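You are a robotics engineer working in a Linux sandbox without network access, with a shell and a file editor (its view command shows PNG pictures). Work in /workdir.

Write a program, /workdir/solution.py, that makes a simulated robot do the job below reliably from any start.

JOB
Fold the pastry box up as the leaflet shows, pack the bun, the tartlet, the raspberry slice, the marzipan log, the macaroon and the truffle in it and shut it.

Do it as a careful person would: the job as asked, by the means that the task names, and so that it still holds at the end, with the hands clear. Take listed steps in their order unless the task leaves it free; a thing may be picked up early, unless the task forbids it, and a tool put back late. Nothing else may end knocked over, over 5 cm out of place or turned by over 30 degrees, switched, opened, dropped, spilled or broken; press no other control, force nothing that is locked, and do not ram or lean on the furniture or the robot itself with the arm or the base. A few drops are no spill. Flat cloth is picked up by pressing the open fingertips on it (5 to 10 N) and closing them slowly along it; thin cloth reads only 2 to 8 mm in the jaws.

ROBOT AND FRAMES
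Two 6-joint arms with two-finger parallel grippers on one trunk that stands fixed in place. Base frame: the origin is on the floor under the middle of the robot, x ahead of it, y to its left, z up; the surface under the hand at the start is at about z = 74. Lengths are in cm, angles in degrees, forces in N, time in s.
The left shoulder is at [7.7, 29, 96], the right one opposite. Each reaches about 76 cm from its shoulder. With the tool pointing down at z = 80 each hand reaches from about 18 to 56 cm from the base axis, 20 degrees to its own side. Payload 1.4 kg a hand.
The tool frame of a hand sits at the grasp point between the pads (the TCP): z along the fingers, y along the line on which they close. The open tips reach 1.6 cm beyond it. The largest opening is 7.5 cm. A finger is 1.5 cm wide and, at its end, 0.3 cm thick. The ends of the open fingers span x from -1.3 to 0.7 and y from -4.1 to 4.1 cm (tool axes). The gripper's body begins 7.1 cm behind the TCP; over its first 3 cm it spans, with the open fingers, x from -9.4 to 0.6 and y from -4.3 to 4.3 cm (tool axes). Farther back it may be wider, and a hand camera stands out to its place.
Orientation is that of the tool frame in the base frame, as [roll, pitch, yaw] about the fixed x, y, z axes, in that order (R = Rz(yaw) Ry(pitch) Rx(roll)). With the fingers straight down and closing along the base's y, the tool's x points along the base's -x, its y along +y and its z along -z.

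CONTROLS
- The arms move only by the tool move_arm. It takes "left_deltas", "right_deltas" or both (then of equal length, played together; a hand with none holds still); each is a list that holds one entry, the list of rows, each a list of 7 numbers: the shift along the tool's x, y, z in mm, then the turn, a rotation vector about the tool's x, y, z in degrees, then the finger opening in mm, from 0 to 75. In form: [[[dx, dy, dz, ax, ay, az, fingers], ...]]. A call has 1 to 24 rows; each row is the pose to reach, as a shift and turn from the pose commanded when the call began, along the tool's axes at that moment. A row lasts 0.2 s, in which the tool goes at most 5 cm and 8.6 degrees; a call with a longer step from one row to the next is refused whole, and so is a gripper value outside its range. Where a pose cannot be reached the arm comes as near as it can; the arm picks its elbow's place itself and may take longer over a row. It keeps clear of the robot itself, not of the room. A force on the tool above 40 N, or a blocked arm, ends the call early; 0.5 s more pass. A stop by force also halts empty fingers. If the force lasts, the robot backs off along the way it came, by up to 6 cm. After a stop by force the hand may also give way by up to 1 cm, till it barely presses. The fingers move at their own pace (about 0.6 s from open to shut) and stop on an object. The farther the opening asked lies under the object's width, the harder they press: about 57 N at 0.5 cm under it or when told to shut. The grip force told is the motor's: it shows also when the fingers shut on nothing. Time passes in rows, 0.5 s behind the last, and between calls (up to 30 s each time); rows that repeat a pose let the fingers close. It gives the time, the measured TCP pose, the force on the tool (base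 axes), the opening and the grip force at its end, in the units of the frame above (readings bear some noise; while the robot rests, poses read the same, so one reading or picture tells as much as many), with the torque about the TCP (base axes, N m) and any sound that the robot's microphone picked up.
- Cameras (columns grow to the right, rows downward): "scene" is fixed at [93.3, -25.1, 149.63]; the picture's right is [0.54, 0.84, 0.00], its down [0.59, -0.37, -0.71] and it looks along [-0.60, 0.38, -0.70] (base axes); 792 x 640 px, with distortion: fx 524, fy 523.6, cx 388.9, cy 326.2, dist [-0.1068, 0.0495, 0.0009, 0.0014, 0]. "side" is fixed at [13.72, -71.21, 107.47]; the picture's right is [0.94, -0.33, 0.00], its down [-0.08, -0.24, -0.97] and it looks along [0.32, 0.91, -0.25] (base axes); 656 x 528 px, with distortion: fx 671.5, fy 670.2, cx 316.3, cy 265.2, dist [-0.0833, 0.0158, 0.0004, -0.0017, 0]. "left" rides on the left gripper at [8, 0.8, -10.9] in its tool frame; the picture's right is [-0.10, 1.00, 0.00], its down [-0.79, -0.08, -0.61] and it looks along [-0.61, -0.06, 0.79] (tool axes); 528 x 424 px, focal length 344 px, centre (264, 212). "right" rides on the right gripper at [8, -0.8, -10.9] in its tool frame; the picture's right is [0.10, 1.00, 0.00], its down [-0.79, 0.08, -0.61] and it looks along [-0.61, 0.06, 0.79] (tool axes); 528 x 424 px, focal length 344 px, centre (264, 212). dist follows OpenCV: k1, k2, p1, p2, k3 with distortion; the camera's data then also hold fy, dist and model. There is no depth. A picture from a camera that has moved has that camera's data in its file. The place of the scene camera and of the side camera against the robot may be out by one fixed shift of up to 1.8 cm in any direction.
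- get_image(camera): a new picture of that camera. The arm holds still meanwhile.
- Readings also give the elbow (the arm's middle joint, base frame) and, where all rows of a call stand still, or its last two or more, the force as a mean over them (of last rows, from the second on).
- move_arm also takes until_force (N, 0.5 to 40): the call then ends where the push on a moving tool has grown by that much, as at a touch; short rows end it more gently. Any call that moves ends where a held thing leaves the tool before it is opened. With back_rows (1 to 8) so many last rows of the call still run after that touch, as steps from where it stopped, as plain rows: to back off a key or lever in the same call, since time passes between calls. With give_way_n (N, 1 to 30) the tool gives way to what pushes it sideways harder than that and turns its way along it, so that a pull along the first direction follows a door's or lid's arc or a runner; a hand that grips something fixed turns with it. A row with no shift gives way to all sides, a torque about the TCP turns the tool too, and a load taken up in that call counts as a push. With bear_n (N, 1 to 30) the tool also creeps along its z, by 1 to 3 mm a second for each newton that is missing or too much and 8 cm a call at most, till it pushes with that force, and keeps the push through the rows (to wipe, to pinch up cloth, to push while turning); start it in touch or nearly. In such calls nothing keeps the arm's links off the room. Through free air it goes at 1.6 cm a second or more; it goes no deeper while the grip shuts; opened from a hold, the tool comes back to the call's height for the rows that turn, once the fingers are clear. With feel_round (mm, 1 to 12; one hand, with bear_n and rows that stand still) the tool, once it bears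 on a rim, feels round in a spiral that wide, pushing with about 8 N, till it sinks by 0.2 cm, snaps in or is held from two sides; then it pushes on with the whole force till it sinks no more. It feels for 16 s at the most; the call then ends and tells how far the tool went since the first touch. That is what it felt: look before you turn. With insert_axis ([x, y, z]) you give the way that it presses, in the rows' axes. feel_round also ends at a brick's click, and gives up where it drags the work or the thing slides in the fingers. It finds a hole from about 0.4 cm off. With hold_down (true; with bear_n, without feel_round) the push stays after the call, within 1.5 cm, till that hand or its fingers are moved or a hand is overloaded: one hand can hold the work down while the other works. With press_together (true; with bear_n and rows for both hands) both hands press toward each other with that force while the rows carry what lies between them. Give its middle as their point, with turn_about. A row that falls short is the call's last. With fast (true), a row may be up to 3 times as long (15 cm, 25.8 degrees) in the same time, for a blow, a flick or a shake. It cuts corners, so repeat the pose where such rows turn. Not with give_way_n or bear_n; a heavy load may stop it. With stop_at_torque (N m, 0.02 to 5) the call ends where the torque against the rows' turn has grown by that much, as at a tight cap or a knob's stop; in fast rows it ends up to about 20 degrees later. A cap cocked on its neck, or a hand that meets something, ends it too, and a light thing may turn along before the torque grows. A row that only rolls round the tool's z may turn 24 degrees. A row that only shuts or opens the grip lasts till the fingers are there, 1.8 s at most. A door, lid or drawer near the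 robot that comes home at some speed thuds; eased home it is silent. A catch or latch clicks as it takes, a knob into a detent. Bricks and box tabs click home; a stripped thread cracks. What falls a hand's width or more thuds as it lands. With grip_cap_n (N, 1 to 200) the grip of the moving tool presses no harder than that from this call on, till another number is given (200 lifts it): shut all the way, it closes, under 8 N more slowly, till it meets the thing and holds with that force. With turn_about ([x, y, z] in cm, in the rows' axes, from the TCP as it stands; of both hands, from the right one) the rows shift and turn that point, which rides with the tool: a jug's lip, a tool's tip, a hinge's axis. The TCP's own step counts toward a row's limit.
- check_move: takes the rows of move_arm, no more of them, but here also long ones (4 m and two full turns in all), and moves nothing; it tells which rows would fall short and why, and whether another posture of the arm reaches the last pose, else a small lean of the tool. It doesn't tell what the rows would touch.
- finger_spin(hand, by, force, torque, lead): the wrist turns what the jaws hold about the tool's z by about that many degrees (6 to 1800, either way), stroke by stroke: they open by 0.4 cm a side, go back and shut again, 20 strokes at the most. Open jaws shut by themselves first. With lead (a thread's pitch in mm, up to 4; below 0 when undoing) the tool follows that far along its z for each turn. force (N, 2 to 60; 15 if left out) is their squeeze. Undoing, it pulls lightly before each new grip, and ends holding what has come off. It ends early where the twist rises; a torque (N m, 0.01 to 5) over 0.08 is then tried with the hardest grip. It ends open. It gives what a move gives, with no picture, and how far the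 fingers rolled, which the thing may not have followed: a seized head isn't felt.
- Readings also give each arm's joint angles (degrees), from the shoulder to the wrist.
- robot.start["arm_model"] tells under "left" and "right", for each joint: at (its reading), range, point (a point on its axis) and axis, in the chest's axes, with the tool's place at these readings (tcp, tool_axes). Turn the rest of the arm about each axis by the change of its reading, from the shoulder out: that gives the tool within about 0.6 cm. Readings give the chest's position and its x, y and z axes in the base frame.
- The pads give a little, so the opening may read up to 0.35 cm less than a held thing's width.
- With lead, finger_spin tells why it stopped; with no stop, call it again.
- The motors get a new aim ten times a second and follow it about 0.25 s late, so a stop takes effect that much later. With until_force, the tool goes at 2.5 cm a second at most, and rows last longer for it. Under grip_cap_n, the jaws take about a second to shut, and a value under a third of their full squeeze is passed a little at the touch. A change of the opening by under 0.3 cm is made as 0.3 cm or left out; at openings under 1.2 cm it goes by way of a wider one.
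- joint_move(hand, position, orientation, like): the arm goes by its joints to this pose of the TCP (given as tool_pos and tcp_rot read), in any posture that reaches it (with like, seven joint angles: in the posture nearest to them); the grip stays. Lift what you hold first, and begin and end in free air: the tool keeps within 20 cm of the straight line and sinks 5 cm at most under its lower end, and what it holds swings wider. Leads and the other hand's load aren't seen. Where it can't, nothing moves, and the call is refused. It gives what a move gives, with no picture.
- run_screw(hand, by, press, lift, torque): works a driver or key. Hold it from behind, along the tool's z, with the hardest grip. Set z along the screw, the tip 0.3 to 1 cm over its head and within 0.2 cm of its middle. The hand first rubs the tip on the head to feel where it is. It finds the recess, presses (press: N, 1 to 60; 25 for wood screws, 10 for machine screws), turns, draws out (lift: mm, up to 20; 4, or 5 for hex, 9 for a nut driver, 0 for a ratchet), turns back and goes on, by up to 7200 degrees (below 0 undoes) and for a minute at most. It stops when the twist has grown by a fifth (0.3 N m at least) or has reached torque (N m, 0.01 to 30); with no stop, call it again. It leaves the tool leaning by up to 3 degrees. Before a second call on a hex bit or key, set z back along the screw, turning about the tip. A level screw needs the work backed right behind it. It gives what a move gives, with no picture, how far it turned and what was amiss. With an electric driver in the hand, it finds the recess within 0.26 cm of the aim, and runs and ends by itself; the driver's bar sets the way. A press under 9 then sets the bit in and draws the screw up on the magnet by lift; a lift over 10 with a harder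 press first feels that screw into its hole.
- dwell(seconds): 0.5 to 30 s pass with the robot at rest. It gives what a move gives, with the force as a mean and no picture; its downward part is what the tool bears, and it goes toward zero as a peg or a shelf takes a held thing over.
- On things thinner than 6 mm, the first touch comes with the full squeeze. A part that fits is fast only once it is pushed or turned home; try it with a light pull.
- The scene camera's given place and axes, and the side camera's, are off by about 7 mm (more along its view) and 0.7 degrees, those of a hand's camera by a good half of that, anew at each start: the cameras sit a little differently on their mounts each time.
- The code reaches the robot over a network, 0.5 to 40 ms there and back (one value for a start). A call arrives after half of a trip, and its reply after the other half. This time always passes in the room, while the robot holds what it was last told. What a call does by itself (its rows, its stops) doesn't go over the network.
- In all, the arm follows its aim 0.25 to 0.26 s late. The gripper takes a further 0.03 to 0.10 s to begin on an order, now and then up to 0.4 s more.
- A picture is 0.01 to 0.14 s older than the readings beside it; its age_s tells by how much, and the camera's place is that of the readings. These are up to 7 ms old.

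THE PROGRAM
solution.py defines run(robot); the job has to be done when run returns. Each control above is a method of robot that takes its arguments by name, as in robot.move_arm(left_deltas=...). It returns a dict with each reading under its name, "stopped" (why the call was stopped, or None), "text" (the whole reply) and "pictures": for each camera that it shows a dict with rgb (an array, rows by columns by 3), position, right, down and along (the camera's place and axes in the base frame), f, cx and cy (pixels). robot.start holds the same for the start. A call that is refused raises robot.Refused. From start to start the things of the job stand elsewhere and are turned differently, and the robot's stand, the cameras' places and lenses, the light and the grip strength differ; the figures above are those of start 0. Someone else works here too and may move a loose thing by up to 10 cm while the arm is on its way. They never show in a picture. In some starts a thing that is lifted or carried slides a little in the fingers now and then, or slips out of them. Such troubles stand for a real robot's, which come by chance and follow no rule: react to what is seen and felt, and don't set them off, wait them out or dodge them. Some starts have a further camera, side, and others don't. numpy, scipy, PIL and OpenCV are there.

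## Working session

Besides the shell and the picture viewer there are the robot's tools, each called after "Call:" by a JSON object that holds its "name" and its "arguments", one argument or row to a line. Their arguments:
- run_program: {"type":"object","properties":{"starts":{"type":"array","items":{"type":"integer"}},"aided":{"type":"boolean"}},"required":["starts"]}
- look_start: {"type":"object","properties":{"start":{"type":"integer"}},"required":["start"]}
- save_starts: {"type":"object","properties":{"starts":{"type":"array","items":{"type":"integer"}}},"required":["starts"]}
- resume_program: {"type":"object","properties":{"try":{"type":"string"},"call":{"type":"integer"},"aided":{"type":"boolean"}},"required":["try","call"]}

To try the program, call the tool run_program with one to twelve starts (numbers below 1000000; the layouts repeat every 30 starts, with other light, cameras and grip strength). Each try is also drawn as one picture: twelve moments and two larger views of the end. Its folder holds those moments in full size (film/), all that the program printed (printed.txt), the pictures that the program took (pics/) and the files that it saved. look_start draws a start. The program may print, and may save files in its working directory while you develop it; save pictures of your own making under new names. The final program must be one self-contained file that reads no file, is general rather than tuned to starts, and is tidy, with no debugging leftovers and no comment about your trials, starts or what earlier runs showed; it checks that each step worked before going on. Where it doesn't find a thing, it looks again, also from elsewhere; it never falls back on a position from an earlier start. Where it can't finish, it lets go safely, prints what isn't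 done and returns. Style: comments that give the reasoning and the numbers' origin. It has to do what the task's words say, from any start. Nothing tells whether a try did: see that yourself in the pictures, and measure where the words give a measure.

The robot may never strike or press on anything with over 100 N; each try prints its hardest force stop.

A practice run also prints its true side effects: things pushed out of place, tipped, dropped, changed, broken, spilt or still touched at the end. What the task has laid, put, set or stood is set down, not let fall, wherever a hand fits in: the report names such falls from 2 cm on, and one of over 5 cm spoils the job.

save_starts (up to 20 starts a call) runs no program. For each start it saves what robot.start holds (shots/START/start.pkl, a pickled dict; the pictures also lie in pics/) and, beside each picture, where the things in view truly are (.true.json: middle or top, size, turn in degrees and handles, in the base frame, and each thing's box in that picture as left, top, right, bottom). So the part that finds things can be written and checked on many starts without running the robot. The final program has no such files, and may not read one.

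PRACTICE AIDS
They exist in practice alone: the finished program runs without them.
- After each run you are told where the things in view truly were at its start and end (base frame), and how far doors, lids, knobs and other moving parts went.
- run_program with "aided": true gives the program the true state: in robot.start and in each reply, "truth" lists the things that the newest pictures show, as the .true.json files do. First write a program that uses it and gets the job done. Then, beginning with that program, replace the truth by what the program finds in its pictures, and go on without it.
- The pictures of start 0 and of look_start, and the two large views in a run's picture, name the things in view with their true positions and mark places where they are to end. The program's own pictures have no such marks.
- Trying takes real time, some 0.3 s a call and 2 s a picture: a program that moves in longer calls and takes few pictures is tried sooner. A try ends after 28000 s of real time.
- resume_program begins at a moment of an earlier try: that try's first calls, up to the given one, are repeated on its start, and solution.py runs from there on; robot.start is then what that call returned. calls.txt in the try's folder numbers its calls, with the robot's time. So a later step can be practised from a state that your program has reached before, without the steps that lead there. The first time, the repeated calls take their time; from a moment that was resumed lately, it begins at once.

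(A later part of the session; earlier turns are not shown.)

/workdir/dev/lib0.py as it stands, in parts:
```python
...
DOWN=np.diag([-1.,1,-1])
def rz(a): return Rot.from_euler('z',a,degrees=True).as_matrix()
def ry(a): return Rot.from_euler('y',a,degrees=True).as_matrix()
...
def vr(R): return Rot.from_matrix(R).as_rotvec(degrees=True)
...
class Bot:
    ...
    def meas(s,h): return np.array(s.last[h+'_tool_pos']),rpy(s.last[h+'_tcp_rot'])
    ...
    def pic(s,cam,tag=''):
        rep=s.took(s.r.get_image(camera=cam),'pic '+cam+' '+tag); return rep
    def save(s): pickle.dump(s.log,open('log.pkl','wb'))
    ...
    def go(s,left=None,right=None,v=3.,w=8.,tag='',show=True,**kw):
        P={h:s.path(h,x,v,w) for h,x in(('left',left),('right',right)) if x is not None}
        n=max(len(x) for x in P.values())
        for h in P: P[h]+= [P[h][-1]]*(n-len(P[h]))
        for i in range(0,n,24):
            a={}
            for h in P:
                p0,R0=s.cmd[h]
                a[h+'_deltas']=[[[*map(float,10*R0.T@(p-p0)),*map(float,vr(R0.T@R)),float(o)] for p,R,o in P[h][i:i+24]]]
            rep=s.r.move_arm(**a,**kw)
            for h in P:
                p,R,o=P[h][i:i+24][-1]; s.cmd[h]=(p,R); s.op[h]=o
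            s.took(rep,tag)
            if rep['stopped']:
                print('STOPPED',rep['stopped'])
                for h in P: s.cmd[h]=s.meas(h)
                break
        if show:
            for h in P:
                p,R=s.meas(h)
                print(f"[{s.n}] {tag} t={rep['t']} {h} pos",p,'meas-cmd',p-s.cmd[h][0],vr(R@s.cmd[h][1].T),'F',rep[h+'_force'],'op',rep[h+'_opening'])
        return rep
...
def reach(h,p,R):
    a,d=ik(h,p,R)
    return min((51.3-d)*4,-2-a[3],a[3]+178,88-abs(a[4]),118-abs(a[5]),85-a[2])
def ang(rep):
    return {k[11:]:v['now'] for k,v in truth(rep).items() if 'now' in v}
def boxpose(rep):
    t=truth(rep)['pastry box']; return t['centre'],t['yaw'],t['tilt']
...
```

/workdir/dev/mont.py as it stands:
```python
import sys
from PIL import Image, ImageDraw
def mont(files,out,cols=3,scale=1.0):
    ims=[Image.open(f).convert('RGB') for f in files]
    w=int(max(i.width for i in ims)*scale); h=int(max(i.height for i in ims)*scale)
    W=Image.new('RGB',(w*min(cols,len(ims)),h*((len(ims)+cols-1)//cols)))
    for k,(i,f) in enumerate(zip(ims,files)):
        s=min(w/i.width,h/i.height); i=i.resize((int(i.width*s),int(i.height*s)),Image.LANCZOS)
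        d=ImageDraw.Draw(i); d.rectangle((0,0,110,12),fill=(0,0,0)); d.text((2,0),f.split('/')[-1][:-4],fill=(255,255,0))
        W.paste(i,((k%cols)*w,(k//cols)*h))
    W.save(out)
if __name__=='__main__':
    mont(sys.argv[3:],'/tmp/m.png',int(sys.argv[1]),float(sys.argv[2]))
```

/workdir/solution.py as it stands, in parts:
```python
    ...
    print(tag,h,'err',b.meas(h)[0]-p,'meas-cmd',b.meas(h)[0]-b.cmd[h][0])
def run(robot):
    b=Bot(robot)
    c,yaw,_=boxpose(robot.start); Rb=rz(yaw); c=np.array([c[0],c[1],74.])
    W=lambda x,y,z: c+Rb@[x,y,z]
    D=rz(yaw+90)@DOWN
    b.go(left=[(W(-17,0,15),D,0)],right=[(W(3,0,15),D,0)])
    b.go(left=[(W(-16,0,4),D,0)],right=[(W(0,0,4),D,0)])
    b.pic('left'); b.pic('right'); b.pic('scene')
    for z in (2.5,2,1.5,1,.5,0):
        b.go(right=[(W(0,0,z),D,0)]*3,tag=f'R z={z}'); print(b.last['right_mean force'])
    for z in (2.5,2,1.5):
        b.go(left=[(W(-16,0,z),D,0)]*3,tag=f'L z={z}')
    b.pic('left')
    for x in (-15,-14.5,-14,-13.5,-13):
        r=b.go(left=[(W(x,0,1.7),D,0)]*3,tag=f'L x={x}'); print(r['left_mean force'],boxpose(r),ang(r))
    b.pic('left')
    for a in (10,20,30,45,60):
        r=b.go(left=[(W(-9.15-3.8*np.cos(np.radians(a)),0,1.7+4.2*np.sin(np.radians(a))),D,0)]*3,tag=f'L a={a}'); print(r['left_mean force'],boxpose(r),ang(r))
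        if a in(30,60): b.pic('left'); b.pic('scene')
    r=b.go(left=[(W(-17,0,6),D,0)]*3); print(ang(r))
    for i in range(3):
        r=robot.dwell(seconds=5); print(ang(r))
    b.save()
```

View /workdir/runs/004_start18/film.png

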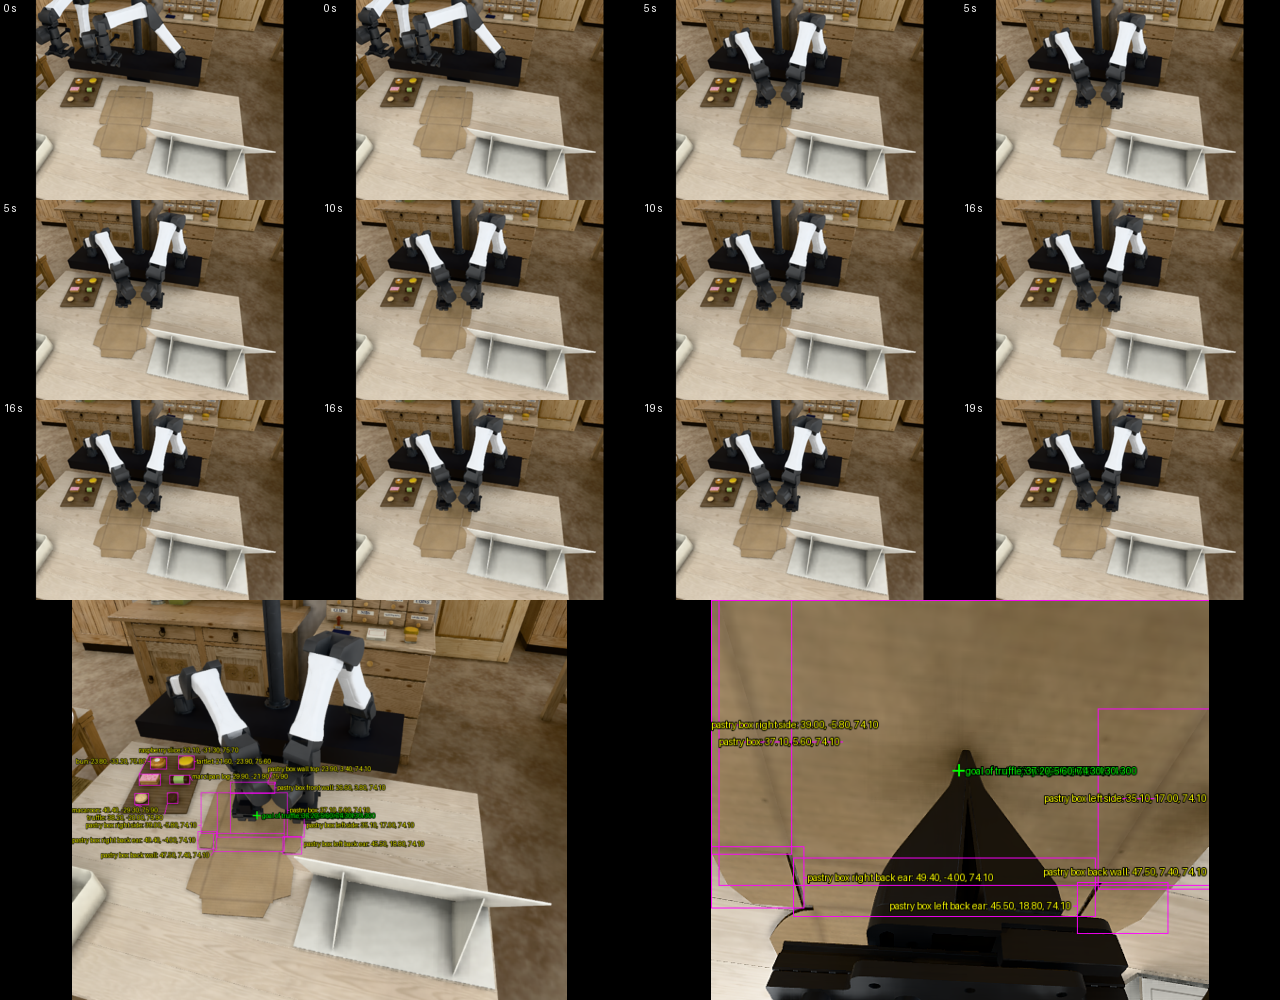

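```bash
cd /workdir/dev; python3 - <<'EOF'
s=open('lib0.py').read()
s=s.replace("""            if rep['stopped']:
""","""            odd=[l for l in rep['text'].split('\\n') if not l.startswith(('t:','left_','right_','chest','left joints allow','right joints allow','stopped'))]
            if odd: print('NOTE',odd)
            if any('reach' in l for l in odd):
                for h in P: s.cmd[h]=s.meas(h)
            if rep['stopped']:
""")
s+='''
def run(robot):
    b=Bot(robot)
    try: main(robot,b)
    finally: b.save()
'''
open('lib0.py','w').write(s)
EOF
cat > e2.py <<'EOF'
def main(robot,b):
    c,yaw,_=boxpose(robot.start); Rb=rz(yaw); c=np.array([c[0],c[1],74.])
    W=lambda x,y,z: c+Rb@[x,y,z]
    D=rz(yaw+90)@DOWN
    DR=Rb@ry(25)@Rb.T@D
    DL=Rb@ry(-8)@Rb.T@D
    b.go(left=[(W(-17,0,15),DL,0)],right=[(W(6,0,15),DR,0)])
    b.go(left=[(W(-16,0,4),DL,0)],right=[(W(4,0,4),DR,0)])
    b.go(right=[(W(4,0,-2),DR,0)]*3,v=1); 
    b.go(left=[(W(-16,0,1.3),DL,0)]*3)
    for x in (-14,-13,-12):
        r=b.go(left=[(W(x,0,1.5),DL,0)]*3,tag=f'L x={x}'); print(r.get('left_mean force'),boxpose(r),ang(r))
    b.pic('left')
    for a in (10,20,30,45,60,75,90):
        r=b.go(left=[(W(-9.15-2.8*np.cos(np.radians(a)),0,1.7+3.5*np.sin(np.radians(a))),DL,0)]*3,tag=f'L a={a}'); print(r.get('left_mean force'),boxpose(r),ang(r))
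        if a in(30,60,90): b.pic('left'); b.pic('scene')
    r=b.go(left=[(W(-17,0,6),DL,0)]*3); print(ang(r))
    for i in range(3):
        r=robot.dwell(seconds=5); print(ang(r))
    for x in (-8,-7,-6,-5,-4):
        r=b.go(left=[(W(-17,0,4),DL,0),(W(x,0,4),DL,0)],tag=f'L x={x}'); print(r.get('left_force'),boxpose(r),ang(r))
        r=b.go(left=[(W(-17,0,4),DL,0)]); print(ang(r))
EOF
cat lib0.py e2.py > ../solution.py
```

```text
(no output)
```

Call:
{"name": "run_program", "arguments": {
  "starts": [18],
  "aided": true
}}

```text
start 18: the program ran to its end; ended at 52 s after 35 calls; force stops 0; side effects: gift is still touched; picture: runs/005_start18/film.png
truly, at the start (base frame, cm): pastry box middle [37.1, 5.6, 74.1], turned -80.0 degrees; bun middle [23.8, -33.2, 75.8], turned 103.0 degrees; pastry box inside top [37.2, 5.6, 74.3], turned -80.0 degrees; tartlet middle [21.6, -23.9, 75.6], turned 103.0 degrees; raspberry slice middle [32.1, -31.3, 75.7], turned 103.0 degrees; marzipan log middle [29.9, -21.9, 75.9], turned 103.0 degrees; macaroon middle [40.4, -29.3, 75.9], turned 103.0 degrees; truffle middle [38.2, -20.0, 75.9], turned 103.0 degrees; pastry box right front ear middle [28.4, -7.6, 74.1], turned to -0.0 degrees (shut 90.0, open 0.0); pastry box front wall middle [26.6, 3.8, 74.1], turned to -0.0 degrees (shut 90.0, open 0.0); pastry box wall top middle [23.9, 3.4, 74.1], turned to -0.0 degrees (shut 90.0, open 0.0); pastry board middle [31.0, -26.6, 74.4], turned 103.0 degrees; pastry box inner wall middle [21.3, 2.9, 74.1], turned to -0.0 degrees (shut 90.0, open 0.0); pastry box right side middle [39.0, -5.8, 74.1], turned to 0.0 degrees (shut 90.0, open 0.0); pastry box left front ear middle [24.5, 15.2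, 74.1], turned to -0.0 degrees (shut 90.0, open 0.0); pastry box right back ear middle [49.4, -4.0, 74.1], turned to 0.0 degrees (shut 90.0, open 0.0)
truly, at the end (base frame, cm): pastry box middle [37.2, 6.1, 74.1], turned -80.0 degrees; bun middle [23.8, -33.2, 75.8], turned 103.0 degrees; pastry box inside top [37.4, 6.1, 74.3], turned -80.0 degrees; tartlet middle [21.6, -23.9, 75.6], turned 103.0 degrees; raspberry slice middle [32.1, -31.3, 75.7], turned 103.0 degrees; marzipan log middle [29.9, -21.9, 75.9], turned 103.0 degrees; macaroon middle [40.4, -29.3, 75.9], turned 103.0 degrees; truffle middle [38.2, -20.0, 75.9], turned 103.0 degrees; pastry box left side middle [35.2, 17.5, 74.2], turned to 1.0 degrees (shut 90.0, open 0.0); pastry box right side middle [39.2, -5.3, 74.2], turned to 0.1 degrees (shut 90.0, open 0.0); pastry box back wall middle [47.6, 7.9, 74.1], turned to 0.0 degrees (shut 90.0, open 0.0); pastry box front wall middle [26.8, 4.3, 74.2], turned to 0.0 degrees (shut 90.0, open 0.0); pastry box left front ear middle [24.6, 15.6, 74.2], turned to -0.0 degrees (shut 90.0, open 0.0); pastry box right back ear middle [49.5, -3.5, 74.2], turned to 0.1 degrees (shut 90.0, open 0.0); pastry box left back ear middle [45.6, 19.3, 74.2], turned to 0.1 degrees (shut 90.0, open 0.0); pastry box right front ear middle [28.6, -7.1, 74.2], turned to 0.0 degrees (shut 90.0, open 0.0)
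truly, parts that move: pastry box right front ear turns from 90 (shut) to 0 (open) degrees: -0 at the start, -0 to -0 on the way, 0 at the end; pastry box front wall turns from 90 (shut) to 0 (open) degrees: -0 at the start, -0 to -0 on the way, 0 at the end; pastry box wall top turns from 90 (shut) to 0 (open) degrees: -0 at the start, -0 to -0 on the way, -0 at the end; pastry box inner wall turns from 90 (shut) to 0 (open) degrees: -0 at the start, -0 to -0 on the way, -0 at the end; pastry box right side turns from 90 (shut) to 0 (open) degrees: 0 at the start, 0 to 0.1 on the way, 0.1 at the end; pastry box left front ear turns from 90 (shut) to 0 (open) degrees: -0 at the start, -0 to -0 on the way, -0 at the end; pastry box right back ear turns from 90 (shut) to 0 (open) degrees: 0 at the start, 0 to 0.1 on the way, 0.1 at the end; pastry box left side turns from 90 (shut) to 0 (open) degrees: 0 at the start, 0 to 1.1 on the way, 1 at the end
ear': 0.0}
[25] L x=-7 t=41.3 left pos [35.66 12.57 78.15] meas-cmd [-0.22  0.08  0.15] [-0.36 -0.27 -0.1 ] F [-3.1, 1.8, 1.8] op 0.0
[-3.1, 1.8, 1.8] ([37.2, 6.0, 74.1], -80.0, 0) {'left side': 1.0, 'right side': 0.1, 'back wall': 0.0, 'front wall': 0.0, 'left front ear': 0.0, 'left back ear': 0.1, 'right back ear': 0.1, 'right front ear': 0.0}
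[26]  t=42.7 left pos [34.09 22.36 78.03] meas-cmd [-0.06  0.02  0.03] [ 0.28  0.15 -0.  ] F [2.4, -1.2, -1.0] op 0.0
{'left side': 1.0, 'right side': 0.1, 'back wall': 0.0, 'front wall': 0.0, 'left front ear': 0.0, 'left back ear': 0.1, 'right back ear': 0.1, 'right front ear': 0.0}
[27] L x=-6 t=44.2 left pos [36.05 11.53 78.11] meas-cmd [-0.01  0.02  0.11] [-0.26 -0.25 -0.1 ] F [-5.8, 2.7, 0.9] op 0.0
[-5.8, 2.7, 0.9] ([37.2, 6.0, 74.1], -80.0, 0) {'left side': 1.0, 'right side': 0.1, 'back wall': 0.0, 'front wall': 0.0, 'right back ear': 0.1, 'left back ear': 0.1, 'left front ear': -0.0, 'right front ear': 0.0}
[28]  t=45.5 left pos [34.12 22.24 77.85] meas-cmd [-0.03 -0.1  -0.15] [ 0.28  0.15 -0.  ] F [4.5, -1.2, -1.4] op 0.0
{'left side': 1.0, 'right side': 0.1, 'back wall': 0.0, 'front wall': 0.0, 'left front ear': -0.0, 'left back ear': 0.1, 'right back ear': 0.1, 'right front ear': 0.0}
[29] L x=-5 t=47.0 left pos [36.15 10.77 77.99] meas-cmd [-0.08  0.25 -0.01] [-0.34 -0.36 -0.1 ] F [-7.0, 3.1, 2.1] op 0.0
[-7.0, 3.1, 2.1] ([37.2, 6.1, 74.1], -80.0, 0) {'left side': 1.0, 'right side': 0.1, 'back wall': 0.0, 'front wall': 0.0, 'right back ear': 0.1, 'left front ear': -0.0, 'left back ear': 0.1, 'right front ear': 0.0}
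[30]  t=48.4 left pos [34.11 22.33 77.74] meas-cmd [-0.04 -0.01 -0.26] [0.3  0.05 0.1 ] F [4.6, -2.4, -2.8] op 0.0
{'left side': 1.0, 'right side': 0.1, 'back wall': 0.0, 'front wall': 0.0, 'left front ear': -0.0, 'left back ear': 0.1, 'right back ear': 0.1, 'right front ear': 0.0}
[31] L x=-4 t=50.1 left pos [36.32  9.31 77.91] meas-cmd [-0.09 -0.23 -0.09] [-0.36 -0.27 -0.  ] F [-5.5, 3.0, 0.3] op 0.0
[-5.5, 3.0, 0.3] ([37.2, 6.1, 74.1], -80.0, 0) {'right side': 0.1, 'left side': 1.0, 'back wall': 0.0, 'front wall': 0.0, 'right back ear': 0.1, 'right front ear': 0.0, 'left front ear': -0.0, 'left back ear': 0.1}
[32]  t=51.6 left pos [33.97 22.36 77.94] meas-cmd [-0.18  0.02 -0.06] [ 0.38  0.17 -0.  ] F [2.3, 0.0, 0.2] op 0.0
{'left side': 1.0, 'right side': 0.1, 'back wall': 0.0, 'front wall': 0.0, 'left front ear': -0.0, 'right back ear': 0.1, 'left back ear': 0.1, 'right front ear': 0.0}
```

```bash
cd /workdir/runs/005_start18; head -32 printed.txt | cut -c1-130; cd pics; python3 /workdir/dev/mont.py 3 1 $(ls *left.png | tail -4)
```

```text
[1]  t=3.2 left pos [34.19 22.68 89.03] meas-cmd [0.04 0.34 0.03] [ 0.19 -0.47  0.1 ] F [1.0, 0.0, 0.4] op 0.0
[1]  t=3.2 right pos [38.03 -0.52 89.32] meas-cmd [-0.11 -0.21  0.32] [-0.15 -0.33 -0.3 ] F [-7.8, -5.0, -2.0] op 0.0
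[2]  t=4.5 left pos [34.6  21.68 78.21] meas-cmd [0.28 0.32 0.21] [ 0.1  -0.59 -0.1 ] F [-3.2, 1.7, 2.5] op 0.0
[2]  t=4.5 right pos [37.89  1.84 78.36] meas-cmd [0.1  0.18 0.36] [ 0.36 -0.34 -0.2 ] F [-1.1, -1.3, 1.3] op 0.0
[3]  t=6.6 right pos [38.05  2.05 75.72] meas-cmd [0.26 0.39 3.72] [ 2.85  1.71 -0.53] F [-2.4, -5.9, 13.8] op 0.0
[4]  t=7.8 left pos [34.6  21.67 75.63] meas-cmd [0.28 0.31 0.33] [ 0.19 -0.48  0.  ] F [-0.6, -0.8, 1.1] op 0.0
[5] L x=-14 t=8.9 left pos [34.56 19.75 75.67] meas-cmd [-0.11  0.36  0.17] [ 0.03 -0.2  -0.1 ] F [2.3, 0.7, -0.7] op 0.0
[-2.52, 1.47, 0.59] ([37.2, 5.9, 74.1], -80.0, 0) {'left side': 0.0, 'right side': 0.1, 'left front ear': 0.0, 'left back ear': 0.
[6] L x=-13 t=10.0 left pos [34.54 19.62 75.62] meas-cmd [-0.3   1.22  0.12] [ 1.85  0.43 -0.1 ] F [-2.2, 4.1, 1.8] op 0.0
[-3.59, 4.27, 1.79] ([37.2, 5.9, 74.1], -80.0, 0) {'left side': 0.0, 'right side': 0.1, 'left front ear': 0.0, 'left back ear': 0.
[7] L x=-12 t=11.1 left pos [34.56 19.51 75.61] meas-cmd [-0.46  2.09  0.11] [ 4.04  0.71 -0.1 ] F [-1.4, 6.0, 2.3] op 0.0
[-3.93, 6.57, 3.03] ([37.2, 5.9, 74.1], -80.0, 0) {'left side': -0.0, 'right side': 0.1, 'left front ear': 0.0, 'left back ear': 0
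[9] L a=10 t=12.3 left pos [34.57 19.49 75.73] meas-cmd [-0.46  2.16 -0.58] [ 4.55  0.69 -0.2 ] F [0.0, 6.4, -0.4] op 0.0
[-0.53, 5.54, -2.03] ([37.2, 5.9, 74.1], -80.0, 0) {'left side': 1.1, 'right side': 0.1, 'left front ear': 0.0, 'left back ear': 0
[10] L a=20 t=13.4 left pos [34.24 17.84 76.36] meas-cmd [-0.81  0.64 -0.54] [ 1.21  1.22 -0.31] F [-0.4, 0.8, -2.2] op 0.0
[-0.41, 1.83, -2.2] ([37.2, 5.9, 74.1], -80.0, 0) {'left side': 1.1, 'right side': 0.1, 'left front ear': 0.0, 'back wall': 0.0, '
[11] L a=30 t=14.6 left pos [34.83 17.28 77.15] meas-cmd [-0.26  0.28 -0.3 ] [ 0.72 -0.08 -0.1 ] F [0.0, 1.1, -0.8] op 0.0
[-0.92, 0.63, -1.85] ([37.2, 5.9, 74.1], -80.0, 0) {'left side': 1.1, 'right side': 0.1, 'left front ear': 0.0, 'back wall': 0.0, 
[14] L a=45 t=15.7 left pos [35.01 16.82 77.77] meas-cmd [-0.16  0.26 -0.4 ] [ 0.63 -0.09 -0.1 ] F [-0.4, 0.7, -1.3] op 0.0
[0.07, 0.88, -1.6] ([37.2, 5.9, 74.1], -80.0, 0) {'left side': 1.1, 'right side': 0.1, 'left front ear': 0.0, 'back wall': 0.0, 'l
[15] L a=60 t=16.9 left pos [35.15 16.22 78.38] meas-cmd [-0.12  0.23 -0.35] [ 0.59  0.1  -0.  ] F [-1.3, 1.1, -0.3] op 0.0
[-2.34, 1.13, -1.32] ([37.2, 6.0, 74.1], -80.0, 0) {'left side': 1.1, 'right side': 0.1, 'back wall': 0.0, 'left front ear': 0.0, 
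[18] L a=75 t=18.1 left pos [35.28 15.59 78.8 ] meas-cmd [-0.11  0.27 -0.28] [ 0.51 -0.01 -0.1 ] F [-0.7, 0.1, -1.0] op 0.0
[-1.57, 0.78, -1.44] ([37.2, 6.0, 74.1], -80.0, 0) {'left side': 1.0, 'right side': 0.1, 'back wall': 0.0, 'left front ear': 0.0, 
[19] L a=90 t=19.2 left pos [35.48 14.83 79.11] meas-cmd [-0.03  0.22 -0.09] [ 0.35 -0.24 -0.1 ] F [-0.9, 1.2, -0.7] op 0.0
[-1.93, 1.42, -0.06] ([37.2, 6.0, 74.1], -80.0, 0) {'left side': 1.0, 'right side': 0.1, 'back wall': 0.0, 'front wall': 0.0, 'lef
[22]  t=20.8 left pos [34.25 22.41 79.85] meas-cmd [ 0.1   0.07 -0.15] [ 0.33 -0.14  0.1 ] F [2.4, -0.1, -1.4] op 0.0
{'right side': 0.1, 'left side': 1.0, 'back wall': 0.0, 'front wall': 0.0, 'right back ear': 0.1, 'left front ear': 0.0, 'left bac
{'right side': 0.1, 'left side': 1.0, 'back wall': 0.0, 'front wall': 0.0, 'right back ear': 0.1, 'left front ear': 0.0, 'left bac
{'right side': 0.1, 'left side': 1.0, 'back wall': 0.0, 'front wall': 0.0, 'right back ear': 0.1, 'left front ear': 0.0, 'left bac
{'right side': 0.1, 'left side': 1.0, 'back wall': 0.0, 'front wall': 0.0, 'right back ear': 0.1, 'left front ear': 0.0, 'left bac
[23] L x=-8 t=38.7 left pos [35.45 13.52 78.19] meas-cmd [-0.26  0.04  0.19] [-0.36 -0.27 -0.1 ] F [-2.4, 0.9, -1.4] op 0.0
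```

View /tmp/m.png

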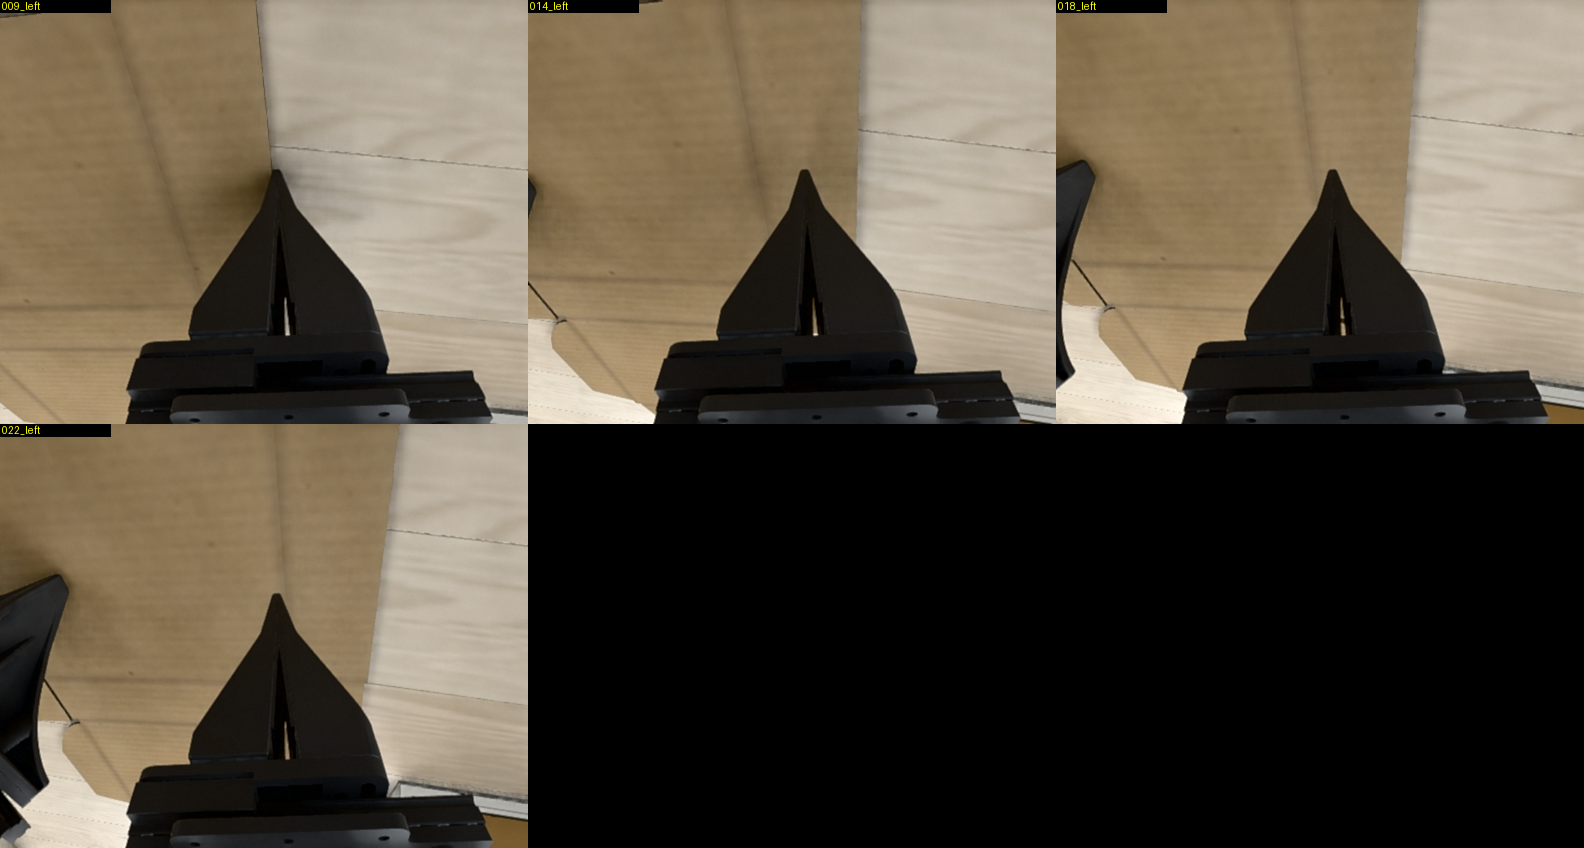

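```bash
cd /workdir/dev; cat > e3.py <<'EOF'
def main(robot,b):
    c,yaw,_=boxpose(robot.start); Rb=rz(yaw); c=np.array([c[0],c[1],74.])
    W=lambda x,y,z: c+Rb@[x,y,z]
    D=rz(yaw+90)@DOWN
    lean=lambda a,R: Rb@ry(a)@Rb.T@R
    DR=lean(30,D)
    b.go(left=[(W(-17,0,15),D,0)],right=[(W(6,0,15),DR,0)])
    b.go(left=[(W(-16,0,5),D,0)],right=[(W(4,0,4),DR,0)])
    b.go(right=[(W(4,0,-2.5),DR,0)]*3,v=1); 
    for name,R,op,tip in (('y20',lean(-20,D),0,[0,0,1.6]),('y32',lean(-32,D),0,[0,0,1.6]),('open30',lean(-30,D),40,[0,2,1.6]),('open45',lean(-45,D),40,[0,2,1.6]),('x0',lean(-4,rz(90)@D),0,[.7,0,1.6])):
        T=lambda x,z:(W(x,0,z)-R@tip,R,op)
        print('=====',name,reach('left',*T(-14,0)[:2]))
        b.go(left=[T(-16.5,4)],show=False); b.go(left=[T(-16.5,-.8)]*2,v=1,show=False)
        def st(x,z):
            r=b.go(left=[T(x,z)]*3,v=1,show=False); p,Rm=b.meas('left')
            print(x,z,'tip',Rb.T@(p+Rm@tip-c),'F',r.get('left_mean force'),ang(r).get('left side'),boxpose(r)[0])
        st(-16.5,-.8); st(-13,-.5); st(-11.5,0); b.pic('left')
        for z in (.4,.7,1,1.3,1.6,2): st(-11.5,z)
        b.pic('left')
        st(-17,2)
        b.go(left=[T(-17,7),(W(-12,0,7),D,0),(W(-17,0,7),D,0),(W(-11,0,7),D,0),(W(-13,0,0),D,0)],show=False); r=b.go(left=[(W(-13,0,6),D,0)],show=False); print(ang(r).get('left side'))
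EOF
cat lib0.py e3.py > ../solution.py
```

```text
(no output)
```

Call:
{"name": "run_program", "arguments": {
  "starts": [18],
  "aided": true
}}

```text
start 18: the program ran to its end; ended at 113 s after 83 calls; force stops 7, the hardest at 40 N; side effects: none; picture: runs/006_start18/film.png
truly, at the start (base frame, cm): pastry box middle [37.1, 5.6, 74.1], turned -80.0 degrees; bun middle [23.8, -33.2, 75.8], turned 103.0 degrees; pastry box inside top [37.2, 5.6, 74.3], turned -80.0 degrees; tartlet middle [21.6, -23.9, 75.6], turned 103.0 degrees; raspberry slice middle [32.1, -31.3, 75.7], turned 103.0 degrees; marzipan log middle [29.9, -21.9, 75.9], turned 103.0 degrees; macaroon middle [40.4, -29.3, 75.9], turned 103.0 degrees; truffle middle [38.2, -20.0, 75.9], turned 103.0 degrees; pastry box right front ear middle [28.4, -7.6, 74.1], turned to -0.0 degrees (shut 90.0, open 0.0); pastry box front wall middle [26.6, 3.8, 74.1], turned to -0.0 degrees (shut 90.0, open 0.0); pastry box wall top middle [23.9, 3.4, 74.1], turned to -0.0 degrees (shut 90.0, open 0.0); pastry board middle [31.0, -26.6, 74.4], turned 103.0 degrees; pastry box inner wall middle [21.3, 2.9, 74.1], turned to -0.0 degrees (shut 90.0, open 0.0); pastry box right side middle [39.0, -5.8, 74.1], turned to 0.0 degrees (shut 90.0, open 0.0); pastry box left front ear middle [24.5, 15.2, 74.1], turned to -0.0 degrees (shut 90.0, open 0.0); pastry box right back ear middle [49.4, -4.0, 74.1], turned to 0.0 degrees (shut 90.0, open 0.0)
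truly, at the end (base frame, cm): pastry box middle [38.0, 3.3, 74.1], turned -77.0 degrees; bun middle [23.8, -33.2, 75.8], turned 103.0 degrees; pastry box inside top [38.1, 3.3, 74.3], turned -77.0 degrees; tartlet middle [21.6, -23.9, 75.6], turned 103.0 degrees; raspberry slice middle [32.1, -31.3, 75.7], turned 103.0 degrees; marzipan log middle [29.9, -21.9, 75.9], turned 103.0 degrees; macaroon middle [40.4, -29.3, 75.9], turned 103.0 degrees; truffle middle [38.2, -20.0, 75.9], turned 103.0 degrees; pastry box left side middle [35.4, 14.6, 74.2], turned to 0.0 degrees (shut 90.0, open 0.0); pastry box right side middle [40.5, -8.0, 74.2], turned to 0.1 degrees (shut 90.0, open 0.0); pastry box front wall middle [27.6, 0.9, 74.2], turned to 0.0 degrees (shut 90.0, open 0.0); pastry box back wall middle [48.3, 5.6, 74.1], turned to -0.0 degrees (shut 90.0, open 0.0); pastry box left back ear middle [45.6, 16.9, 74.2], turned to 1.2 degrees (shut 90.0, open 0.0); pastry box left front ear middle [24.9, 12.2, 74.2], turned to 0.9 degrees (shut 90.0, open 0.0); pastry box wall top middle [25.0, 0.3, 74.2], turned to -0.0 degrees (shut 90.0, open 0.0); pastry box right back ear middle [50.8, -5.6, 74.2], turned to 0.1 degrees (shut 90.0, open 0.0)
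truly, parts that move: pastry box right front ear turns from 90 (shut) to 0 (open) degrees: -0 at the start, -0 to -0 on the way, 0 at the end; pastry box front wall turns from 90 (shut) to 0 (open) degrees: -0 at the start, -0 to 0.1 on the way, 0 at the end; pastry box wall top turns from 90 (shut) to 0 (open) degrees: -0 at the start, -0 to -0 on the way, -0 at the end; pastry box inner wall turns from 90 (shut) to 0 (open) degrees: -0 at the start, -0 to -0 on the way, -0 at the end; pastry box right side turns from 90 (shut) to 0 (open) degrees: 0 at the start, 0 to 0.1 on the way, 0.1 at the end; pastry box left front ear turns from 90 (shut) to 0 (open) degrees: -0 at the start, -0 to 0.9 on the way, 0.9 at the end; pastry box right back ear turns from 90 (shut) to 0 (open) degrees: 0 at the start, 0 to 0.1 on the way, 0.1 at the end; pastry box left side turns from 90 (shut) to 0 (open) degrees: 0 at the start, -0.1 to 3.7 on the way, 0 at the end
dest at 40 N']
-11.5 1 tip [-11.57   0.22   0.65] F [1.42, 0.64, -2.46] -0.0 [37.9, 3.5, 74.2]
NOTE ['stops so far: 5, the hardest at 40 N']
-11.5 1.3 tip [-11.64   0.2    1.04] F [1.95, 0.11, -2.37] -0.0 [37.9, 3.5, 74.2]
NOTE ['stops so far: 5, the hardest at 40 N']
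-11.5 1.6 tip [-11.63   0.18   1.39] F [1.15, -0.04, -1.97] -0.0 [37.9, 3.5, 74.2]
NOTE ['stops so far: 5, the hardest at 40 N']
-11.5 2 tip [-11.59   0.16   1.77] F [1.07, -0.1, -2.1] -0.0 [37.9, 3.5, 74.2]
NOTE ['stops so far: 5, the hardest at 40 N']
-17 2 tip [-17.09   0.08   1.93] F [-3.12, -1.76, 1.56] -0.0 [37.9, 3.5, 74.2]
NOTE ['stops so far: 6, the hardest at 40 N']
STOPPED stopped in row 15 (left hand): the force on the tool passed its limit at 40 N (the readings are from after the stop); the commanded pose is now the measured one
NOTE ['stops so far: 6, the hardest at 40 N']
0.0
===== x0 8.98893762147489
NOTE ['stops so far: 6, the hardest at 40 N']
NOTE ['stops so far: 6, the hardest at 40 N']
NOTE ['stops so far: 6, the hardest at 40 N']
-16.5 -0.8 tip [-16.57   0.21   0.  ] F [-1.35, 0.61, 8.28] 0.0 [38.0, 3.3, 74.2]
NOTE ['stops so far: 6, the hardest at 40 N']
-13 -0.5 tip [-16.03   0.14  -0.08] F [-4.89, 10.81, 13.62] 0.0 [38.0, 3.3, 74.2]
NOTE ['stops so far: 7, the hardest at 40 N']
STOPPED stopped in row 3 (left hand): the force on the tool passed its limit at 40 N (the readings are from after the stop); the commanded pose is now the measured one
-11.5 0 tip [-14.47   0.2   -0.03] F None 0.0 [38.0, 3.3, 74.2]
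NOTE ['stops so far: 7, the hardest at 40 N']
-11.5 0.4 tip [-11.69  -0.1    0.34] F [-1.97, 0.72, 1.32] 0.0 [38.0, 3.3, 74.2]
NOTE ['stops so far: 7, the hardest at 40 N']
-11.5 0.7 tip [-11.74  -0.21   0.35] F [0.08, 0.64, -2.13] 0.0 [38.0, 3.3, 74.2]
NOTE ['stops so far: 7, the hardest at 40 N']
-11.5 1 tip [-11.67  -0.09   0.7 ] F [0.72, 0.37, -2.68] 0.0 [38.0, 3.3, 74.2]
NOTE ['stops so far: 7, the hardest at 40 N']
-11.5 1.3 tip [-11.71  -0.14   0.96] F [-0.21, 0.34, -2.37] 0.0 [38.0, 3.3, 74.2]
NOTE ['stops so far: 7, the hardest at 40 N']
-11.5 1.6 tip [-11.62  -0.04   1.36] F [-0.18, 0.53, -1.74] 0.0 [38.0, 3.3, 74.2]
NOTE ['stops so far: 7, the hardest at 40 N']
-11.5 2 tip [-11.67  -0.02   1.77] F [0.11, -0.15, -1.98] 0.0 [38.0, 3.3, 74.2]
NOTE ['stops so far: 7, the hardest at 40 N']
-17 2 tip [-17.16  -0.08   1.82] F [2.87, -0.87, -1.08] 0.0 [38.0, 3.3, 74.2]
NOTE ['stops so far: 7, the hardest at 40 N']
NOTE ['stops so far: 7, the hardest at 40 N']
0.0
```

```bash
cd /workdir/runs/006_start18; grep -v "stops so far" printed.txt | cut -c1-130 | sed -n 6,62p; cd pics; python3 /workdir/dev/mont.py 4 .9 $(ls *left.png | tail -10|head -8)
```

```text
===== y20 50.827009229202474
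-16.5 -0.8 tip [-16.49   0.23   0.  ] F [-1.77, 0.41, 6.19] 0.1 [37.2, 6.2, 74.1]
-13 -0.5 tip [-14.39   0.37  -0.  ] F [-3.78, 4.97, 7.65] 0.0 [37.2, 6.2, 74.1]
-11.5 0 tip [-14.24   0.33   0.03] F [-3.61, 9.48, 6.26] -0.0 [37.2, 6.2, 74.1]
-11.5 0.4 tip [-14.23   0.33   0.05] F [-0.18, 9.15, 3.65] -0.0 [37.2, 6.2, 74.1]
-11.5 0.7 tip [-14.23   0.33   0.07] F [2.3, 8.29, 1.05] 0.0 [37.2, 6.2, 74.1]
-11.5 1 tip [-14.23   0.33   0.11] F [2.4, 8.11, -0.92] 0.0 [37.2, 6.2, 74.1]
-11.5 1.3 tip [-14.27   0.35   0.18] F [1.44, 7.08, -3.31] 0.8 [37.2, 6.2, 74.1]
-11.5 1.6 tip [-14.22   0.33   0.44] F [0.48, 7.0, -2.94] 3.7 [37.2, 6.2, 74.1]
-11.5 2 tip [-11.78  -0.1    1.72] F [-0.55, 0.32, -1.44] 1.0 [37.2, 6.2, 74.1]
-17 2 tip [-16.8   -0.01   1.83] F [1.63, -0.69, -1.07] 1.0 [37.3, 6.2, 74.1]
0.0
===== y32 48.19155886147627
STOPPED stopped in row 6 (left hand): the force on the tool passed its limit at 40 N (the readings are from after the stop); the c
-16.5 -0.8 tip [-16.35   0.11   0.07] F [-2.61, 0.92, 8.97] 0.0 [37.3, 6.4, 74.1]
-13 -0.5 tip [-15.29   0.31   0.09] F [-3.22, 13.4, 15.74] 0.0 [37.3, 6.4, 74.1]
STOPPED stopped in row 2 (left hand): the force on the tool passed its limit at 40 N (the readings are from after the stop); the c
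-11.5 0 tip [-15.06   0.51   0.14] F None 0.0 [37.3, 6.4, 74.1]
-11.5 0.4 tip [-11.59   0.15   0.49] F [0.79, 0.66, 1.86] -0.0 [37.6, 5.1, 74.1]
-11.5 0.7 tip [-11.59   0.14   0.51] F [1.04, 0.35, -0.52] -0.0 [37.6, 5.1, 74.1]
-11.5 1 tip [-11.65  -0.12   0.67] F [0.3, 0.83, -1.74] -0.0 [37.6, 5.1, 74.1]
-11.5 1.3 tip [-11.62  -0.06   0.93] F [0.86, 0.61, -1.68] -0.0 [37.6, 5.1, 74.1]
-11.5 1.6 tip [-11.63  -0.2    1.29] F [-0.33, -0.11, -1.96] -0.0 [37.6, 5.1, 74.1]
-11.5 2 tip [-11.64  -0.17   1.68] F [0.05, -0.07, -1.92] -0.0 [37.6, 5.1, 74.1]
-17 2 tip [-16.8   -0.02   1.81] F [-1.77, -1.3, 0.9] -0.0 [37.6, 5.1, 74.1]
-0.0
===== open30 49.103894955777136
-16.5 -0.8 tip [-16.37   0.11   0.06] F [-0.8, 1.33, 7.38] -0.0 [37.6, 5.1, 74.2]
STOPPED stopped in row 5 (left hand): the force on the tool passed its limit at 40 N (the readings are from after the stop); the c
-13 -0.5 tip [-15.06   0.36   0.17] F None -0.0 [37.6, 5.1, 74.2]
-11.5 0 tip [-11.91   0.04   0.18] F [-2.9, 1.31, 2.74] -0.0 [37.8, 3.9, 74.2]
-11.5 0.4 tip [-11.87  -0.07   0.21] F [1.29, 0.33, -1.72] -0.0 [37.8, 3.9, 74.2]
-11.5 0.7 tip [-11.94  -0.16   0.37] F [-0.1, 0.56, -2.17] -0.0 [37.8, 3.9, 74.2]
-11.5 1 tip [-11.84  -0.13   0.66] F [1.64, 0.37, -1.96] -0.0 [37.8, 3.9, 74.2]
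-11.5 1.3 tip [-11.86  -0.14   1.03] F [0.57, 0.21, -2.17] -0.0 [37.8, 3.9, 74.2]
-11.5 1.6 tip [-11.89  -0.25   1.21] F [-0.29, 0.14, -1.54] -0.0 [37.8, 3.9, 74.2]
-11.5 2 tip [-11.97  -0.3    1.64] F [0.74, -0.09, -2.0] -0.0 [37.8, 3.9, 74.2]
-17 2 tip [-17.14  -0.01   1.9 ] F [1.62, -0.33, -1.67] -0.0 [37.8, 3.9, 74.2]
STOPPED stopped in row 13 (left hand): the force on the tool passed its limit at 40 N (the readings are from after the stop); the 
0.0
===== open45 43.464647446902035
-16.5 -0.8 tip [-16.48   0.     0.16] F [-3.18, 1.02, 7.53] 0.0 [37.9, 3.7, 74.1]
STOPPED stopped in row 5 (left hand): the force on the tool passed its limit at 40 N (the readings are from after the stop); the c
-13 -0.5 tip [-15.64   0.24   0.25] F None 0.0 [37.9, 3.7, 74.1]
-11.5 0 tip [-11.69   0.48   0.29] F [-0.34, 2.82, 2.47] -0.0 [37.9, 3.6, 74.2]
-11.5 0.4 tip [-11.61   0.36   0.29] F [-0.36, 0.5, 0.03] -0.0 [37.9, 3.5, 74.2]
-11.5 0.7 tip [-11.62   0.24   0.34] F [0.46, 0.68, -1.39] -0.0 [37.9, 3.5, 74.2]
-11.5 1 tip [-11.57   0.22   0.65] F [1.42, 0.64, -2.46] -0.0 [37.9, 3.5, 74.2]
-11.5 1.3 tip [-11.64   0.2    1.04] F [1.95, 0.11, -2.37] -0.0 [37.9, 3.5, 74.2]
-11.5 1.6 tip [-11.63   0.18   1.39] F [1.15, -0.04, -1.97] -0.0 [37.9, 3.5, 74.2]
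-11.5 2 tip [-11.59   0.16   1.77] F [1.07, -0.1, -2.1] -0.0 [37.9, 3.5, 74.2]
-17 2 tip [-17.09   0.08   1.93] F [-3.12, -1.76, 1.56] -0.0 [37.9, 3.5, 74.2]
STOPPED stopped in row 15 (left hand): the force on the tool passed its limit at 40 N (the readings are from after the stop); the 
0.0
===== x0 8.98893762147489
-16.5 -0.8 tip [-16.57   0.21   0.  ] F [-1.35, 0.61, 8.28] 0.0 [38.0, 3.3, 74.2]
-13 -0.5 tip [-16.03   0.14  -0.08] F [-4.89, 10.81, 13.62] 0.0 [38.0, 3.3, 74.2]
```

View /tmp/m.png

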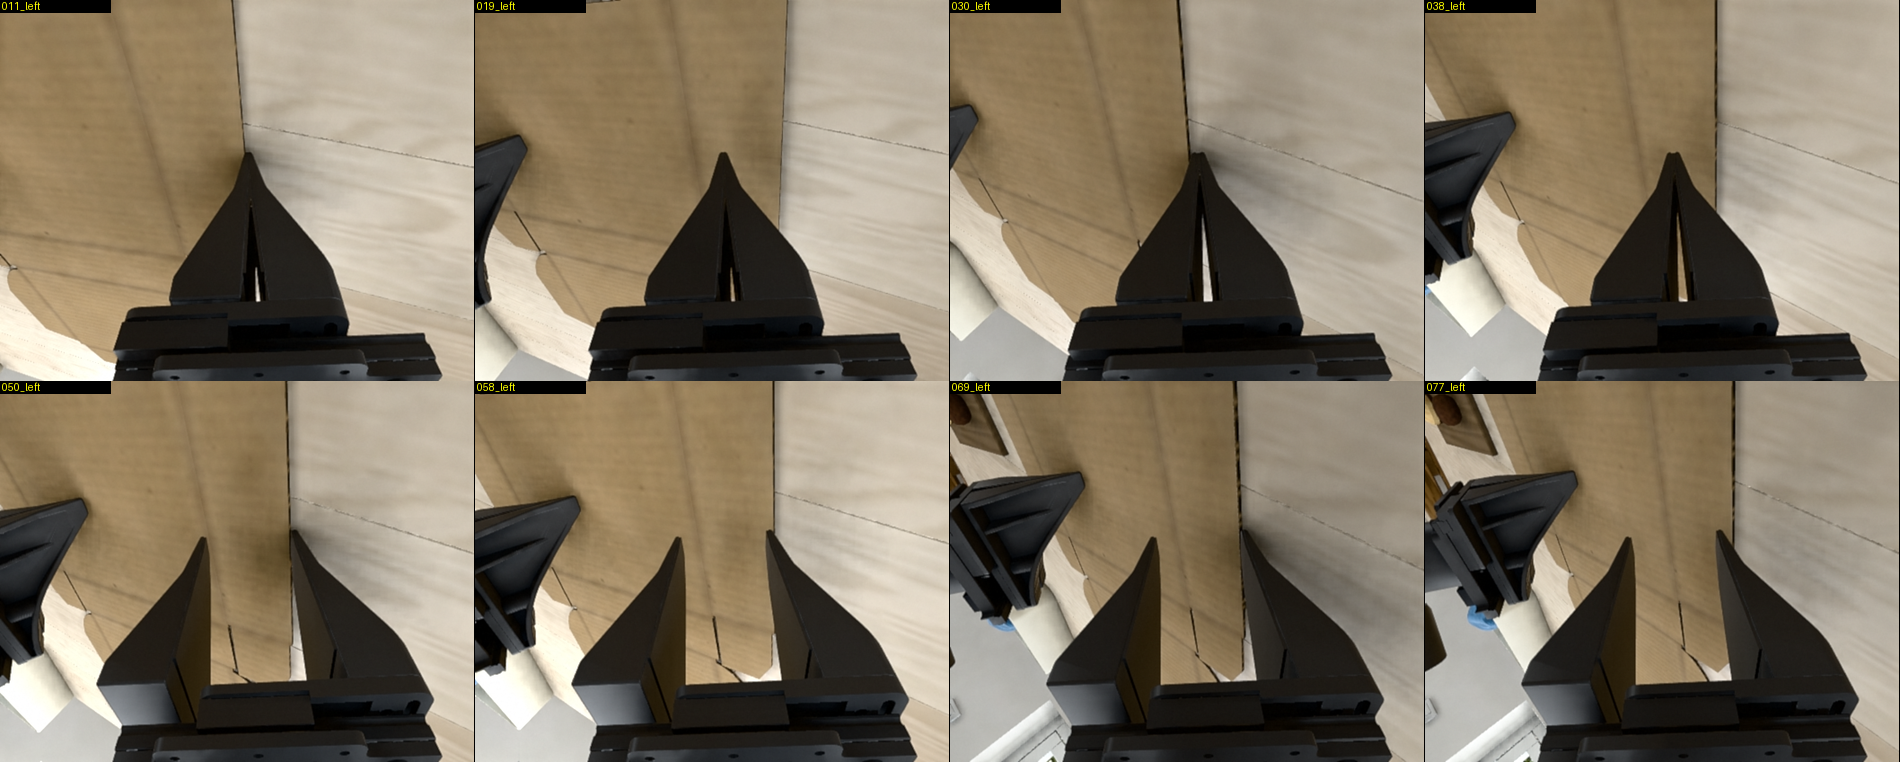

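```bash
cd /workdir/dev; sed -i "s/'right joints allow','stopped')/'right joints allow','stopped','stops so far')/" lib0.py; cat > e3.py <<'EOF'
def main(robot,b):
    def frame():
        c,yaw,_=boxpose(b.last); return np.array([c[0],c[1],74.]),rz(yaw),rz(yaw+90)@DOWN
    c,Rb,D=frame()
    W=lambda x,y,z: c+Rb@[x,y,z]
    lean=lambda a,R: Rb@ry(a)@Rb.T@R
    DR=lean(25,D)
    b.go(left=[(W(-17,0,15),D,0)],right=[(W(6,0,15),DR,0)])
    b.go(left=[(W(-16,0,5),D,0)],right=[(W(4,0,4),DR,0)])
    b.go(right=[(W(4,0,-4.5),DR,0)]*3,v=.7); 
    for name,la,yw,op,tip,push in (('y20',-20,0,0,[0,0,1.6],4),('open20',-20,0,75,[0,3.75,1.6],3),('open35',-35,0,75,[0,3.75,1.6],3),('x0',-4,90,0,[.7,0,1.6],3),('y32',-32,0,0,[0,0,1.6],3)):
        c,Rb,D=frame(); R=lean(la,rz(yw)@D)
        T=lambda x,z:(W(x,0,z)-R@tip,R,op)
        print('=====',name,reach('left',*T(-14,0)[:2]))
        b.go(left=[T(-15,4)],show=False); b.go(left=[T(-15,-.1)]*2,v=1,show=False)
        def st(x,z,v=.4):
            r=b.go(left=[T(x,z)],v=v,show=False); p,Rm=b.meas('left')
            print(x,z,'tip',Rb.T@(p+Rm@tip-c),'rot',Rb.T@vr(Rm@R.T),'F',r.get('left_force'),ang(r).get('left side'),boxpose(r)[0]); return ang(r).get('left side')
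        st(-14,0); st(-14+push,.5); b.pic('left')
        best=0
        for z in (1,1.4,1.8,2.2,2.6,3,3.5,4):
            a=st(-14+push,z,.1); best=max(a,best)
            if a<best-1: break
        b.pic('left')
        st(-17,3,2)
        b.go(left=[T(-17,9),(W(-11,0,9),D,0),(W(-13,0,3),D,0)],show=False);b.go(left=[(W(-13,0,1),D,0)],v=.5,show=False); r=b.go(left=[(W(-13,0,6),D,0)],show=False); print(ang(r).get('left side'))
EOF
cat lib0.py e3.py > ../solution.py
```

```text
(no output)
```

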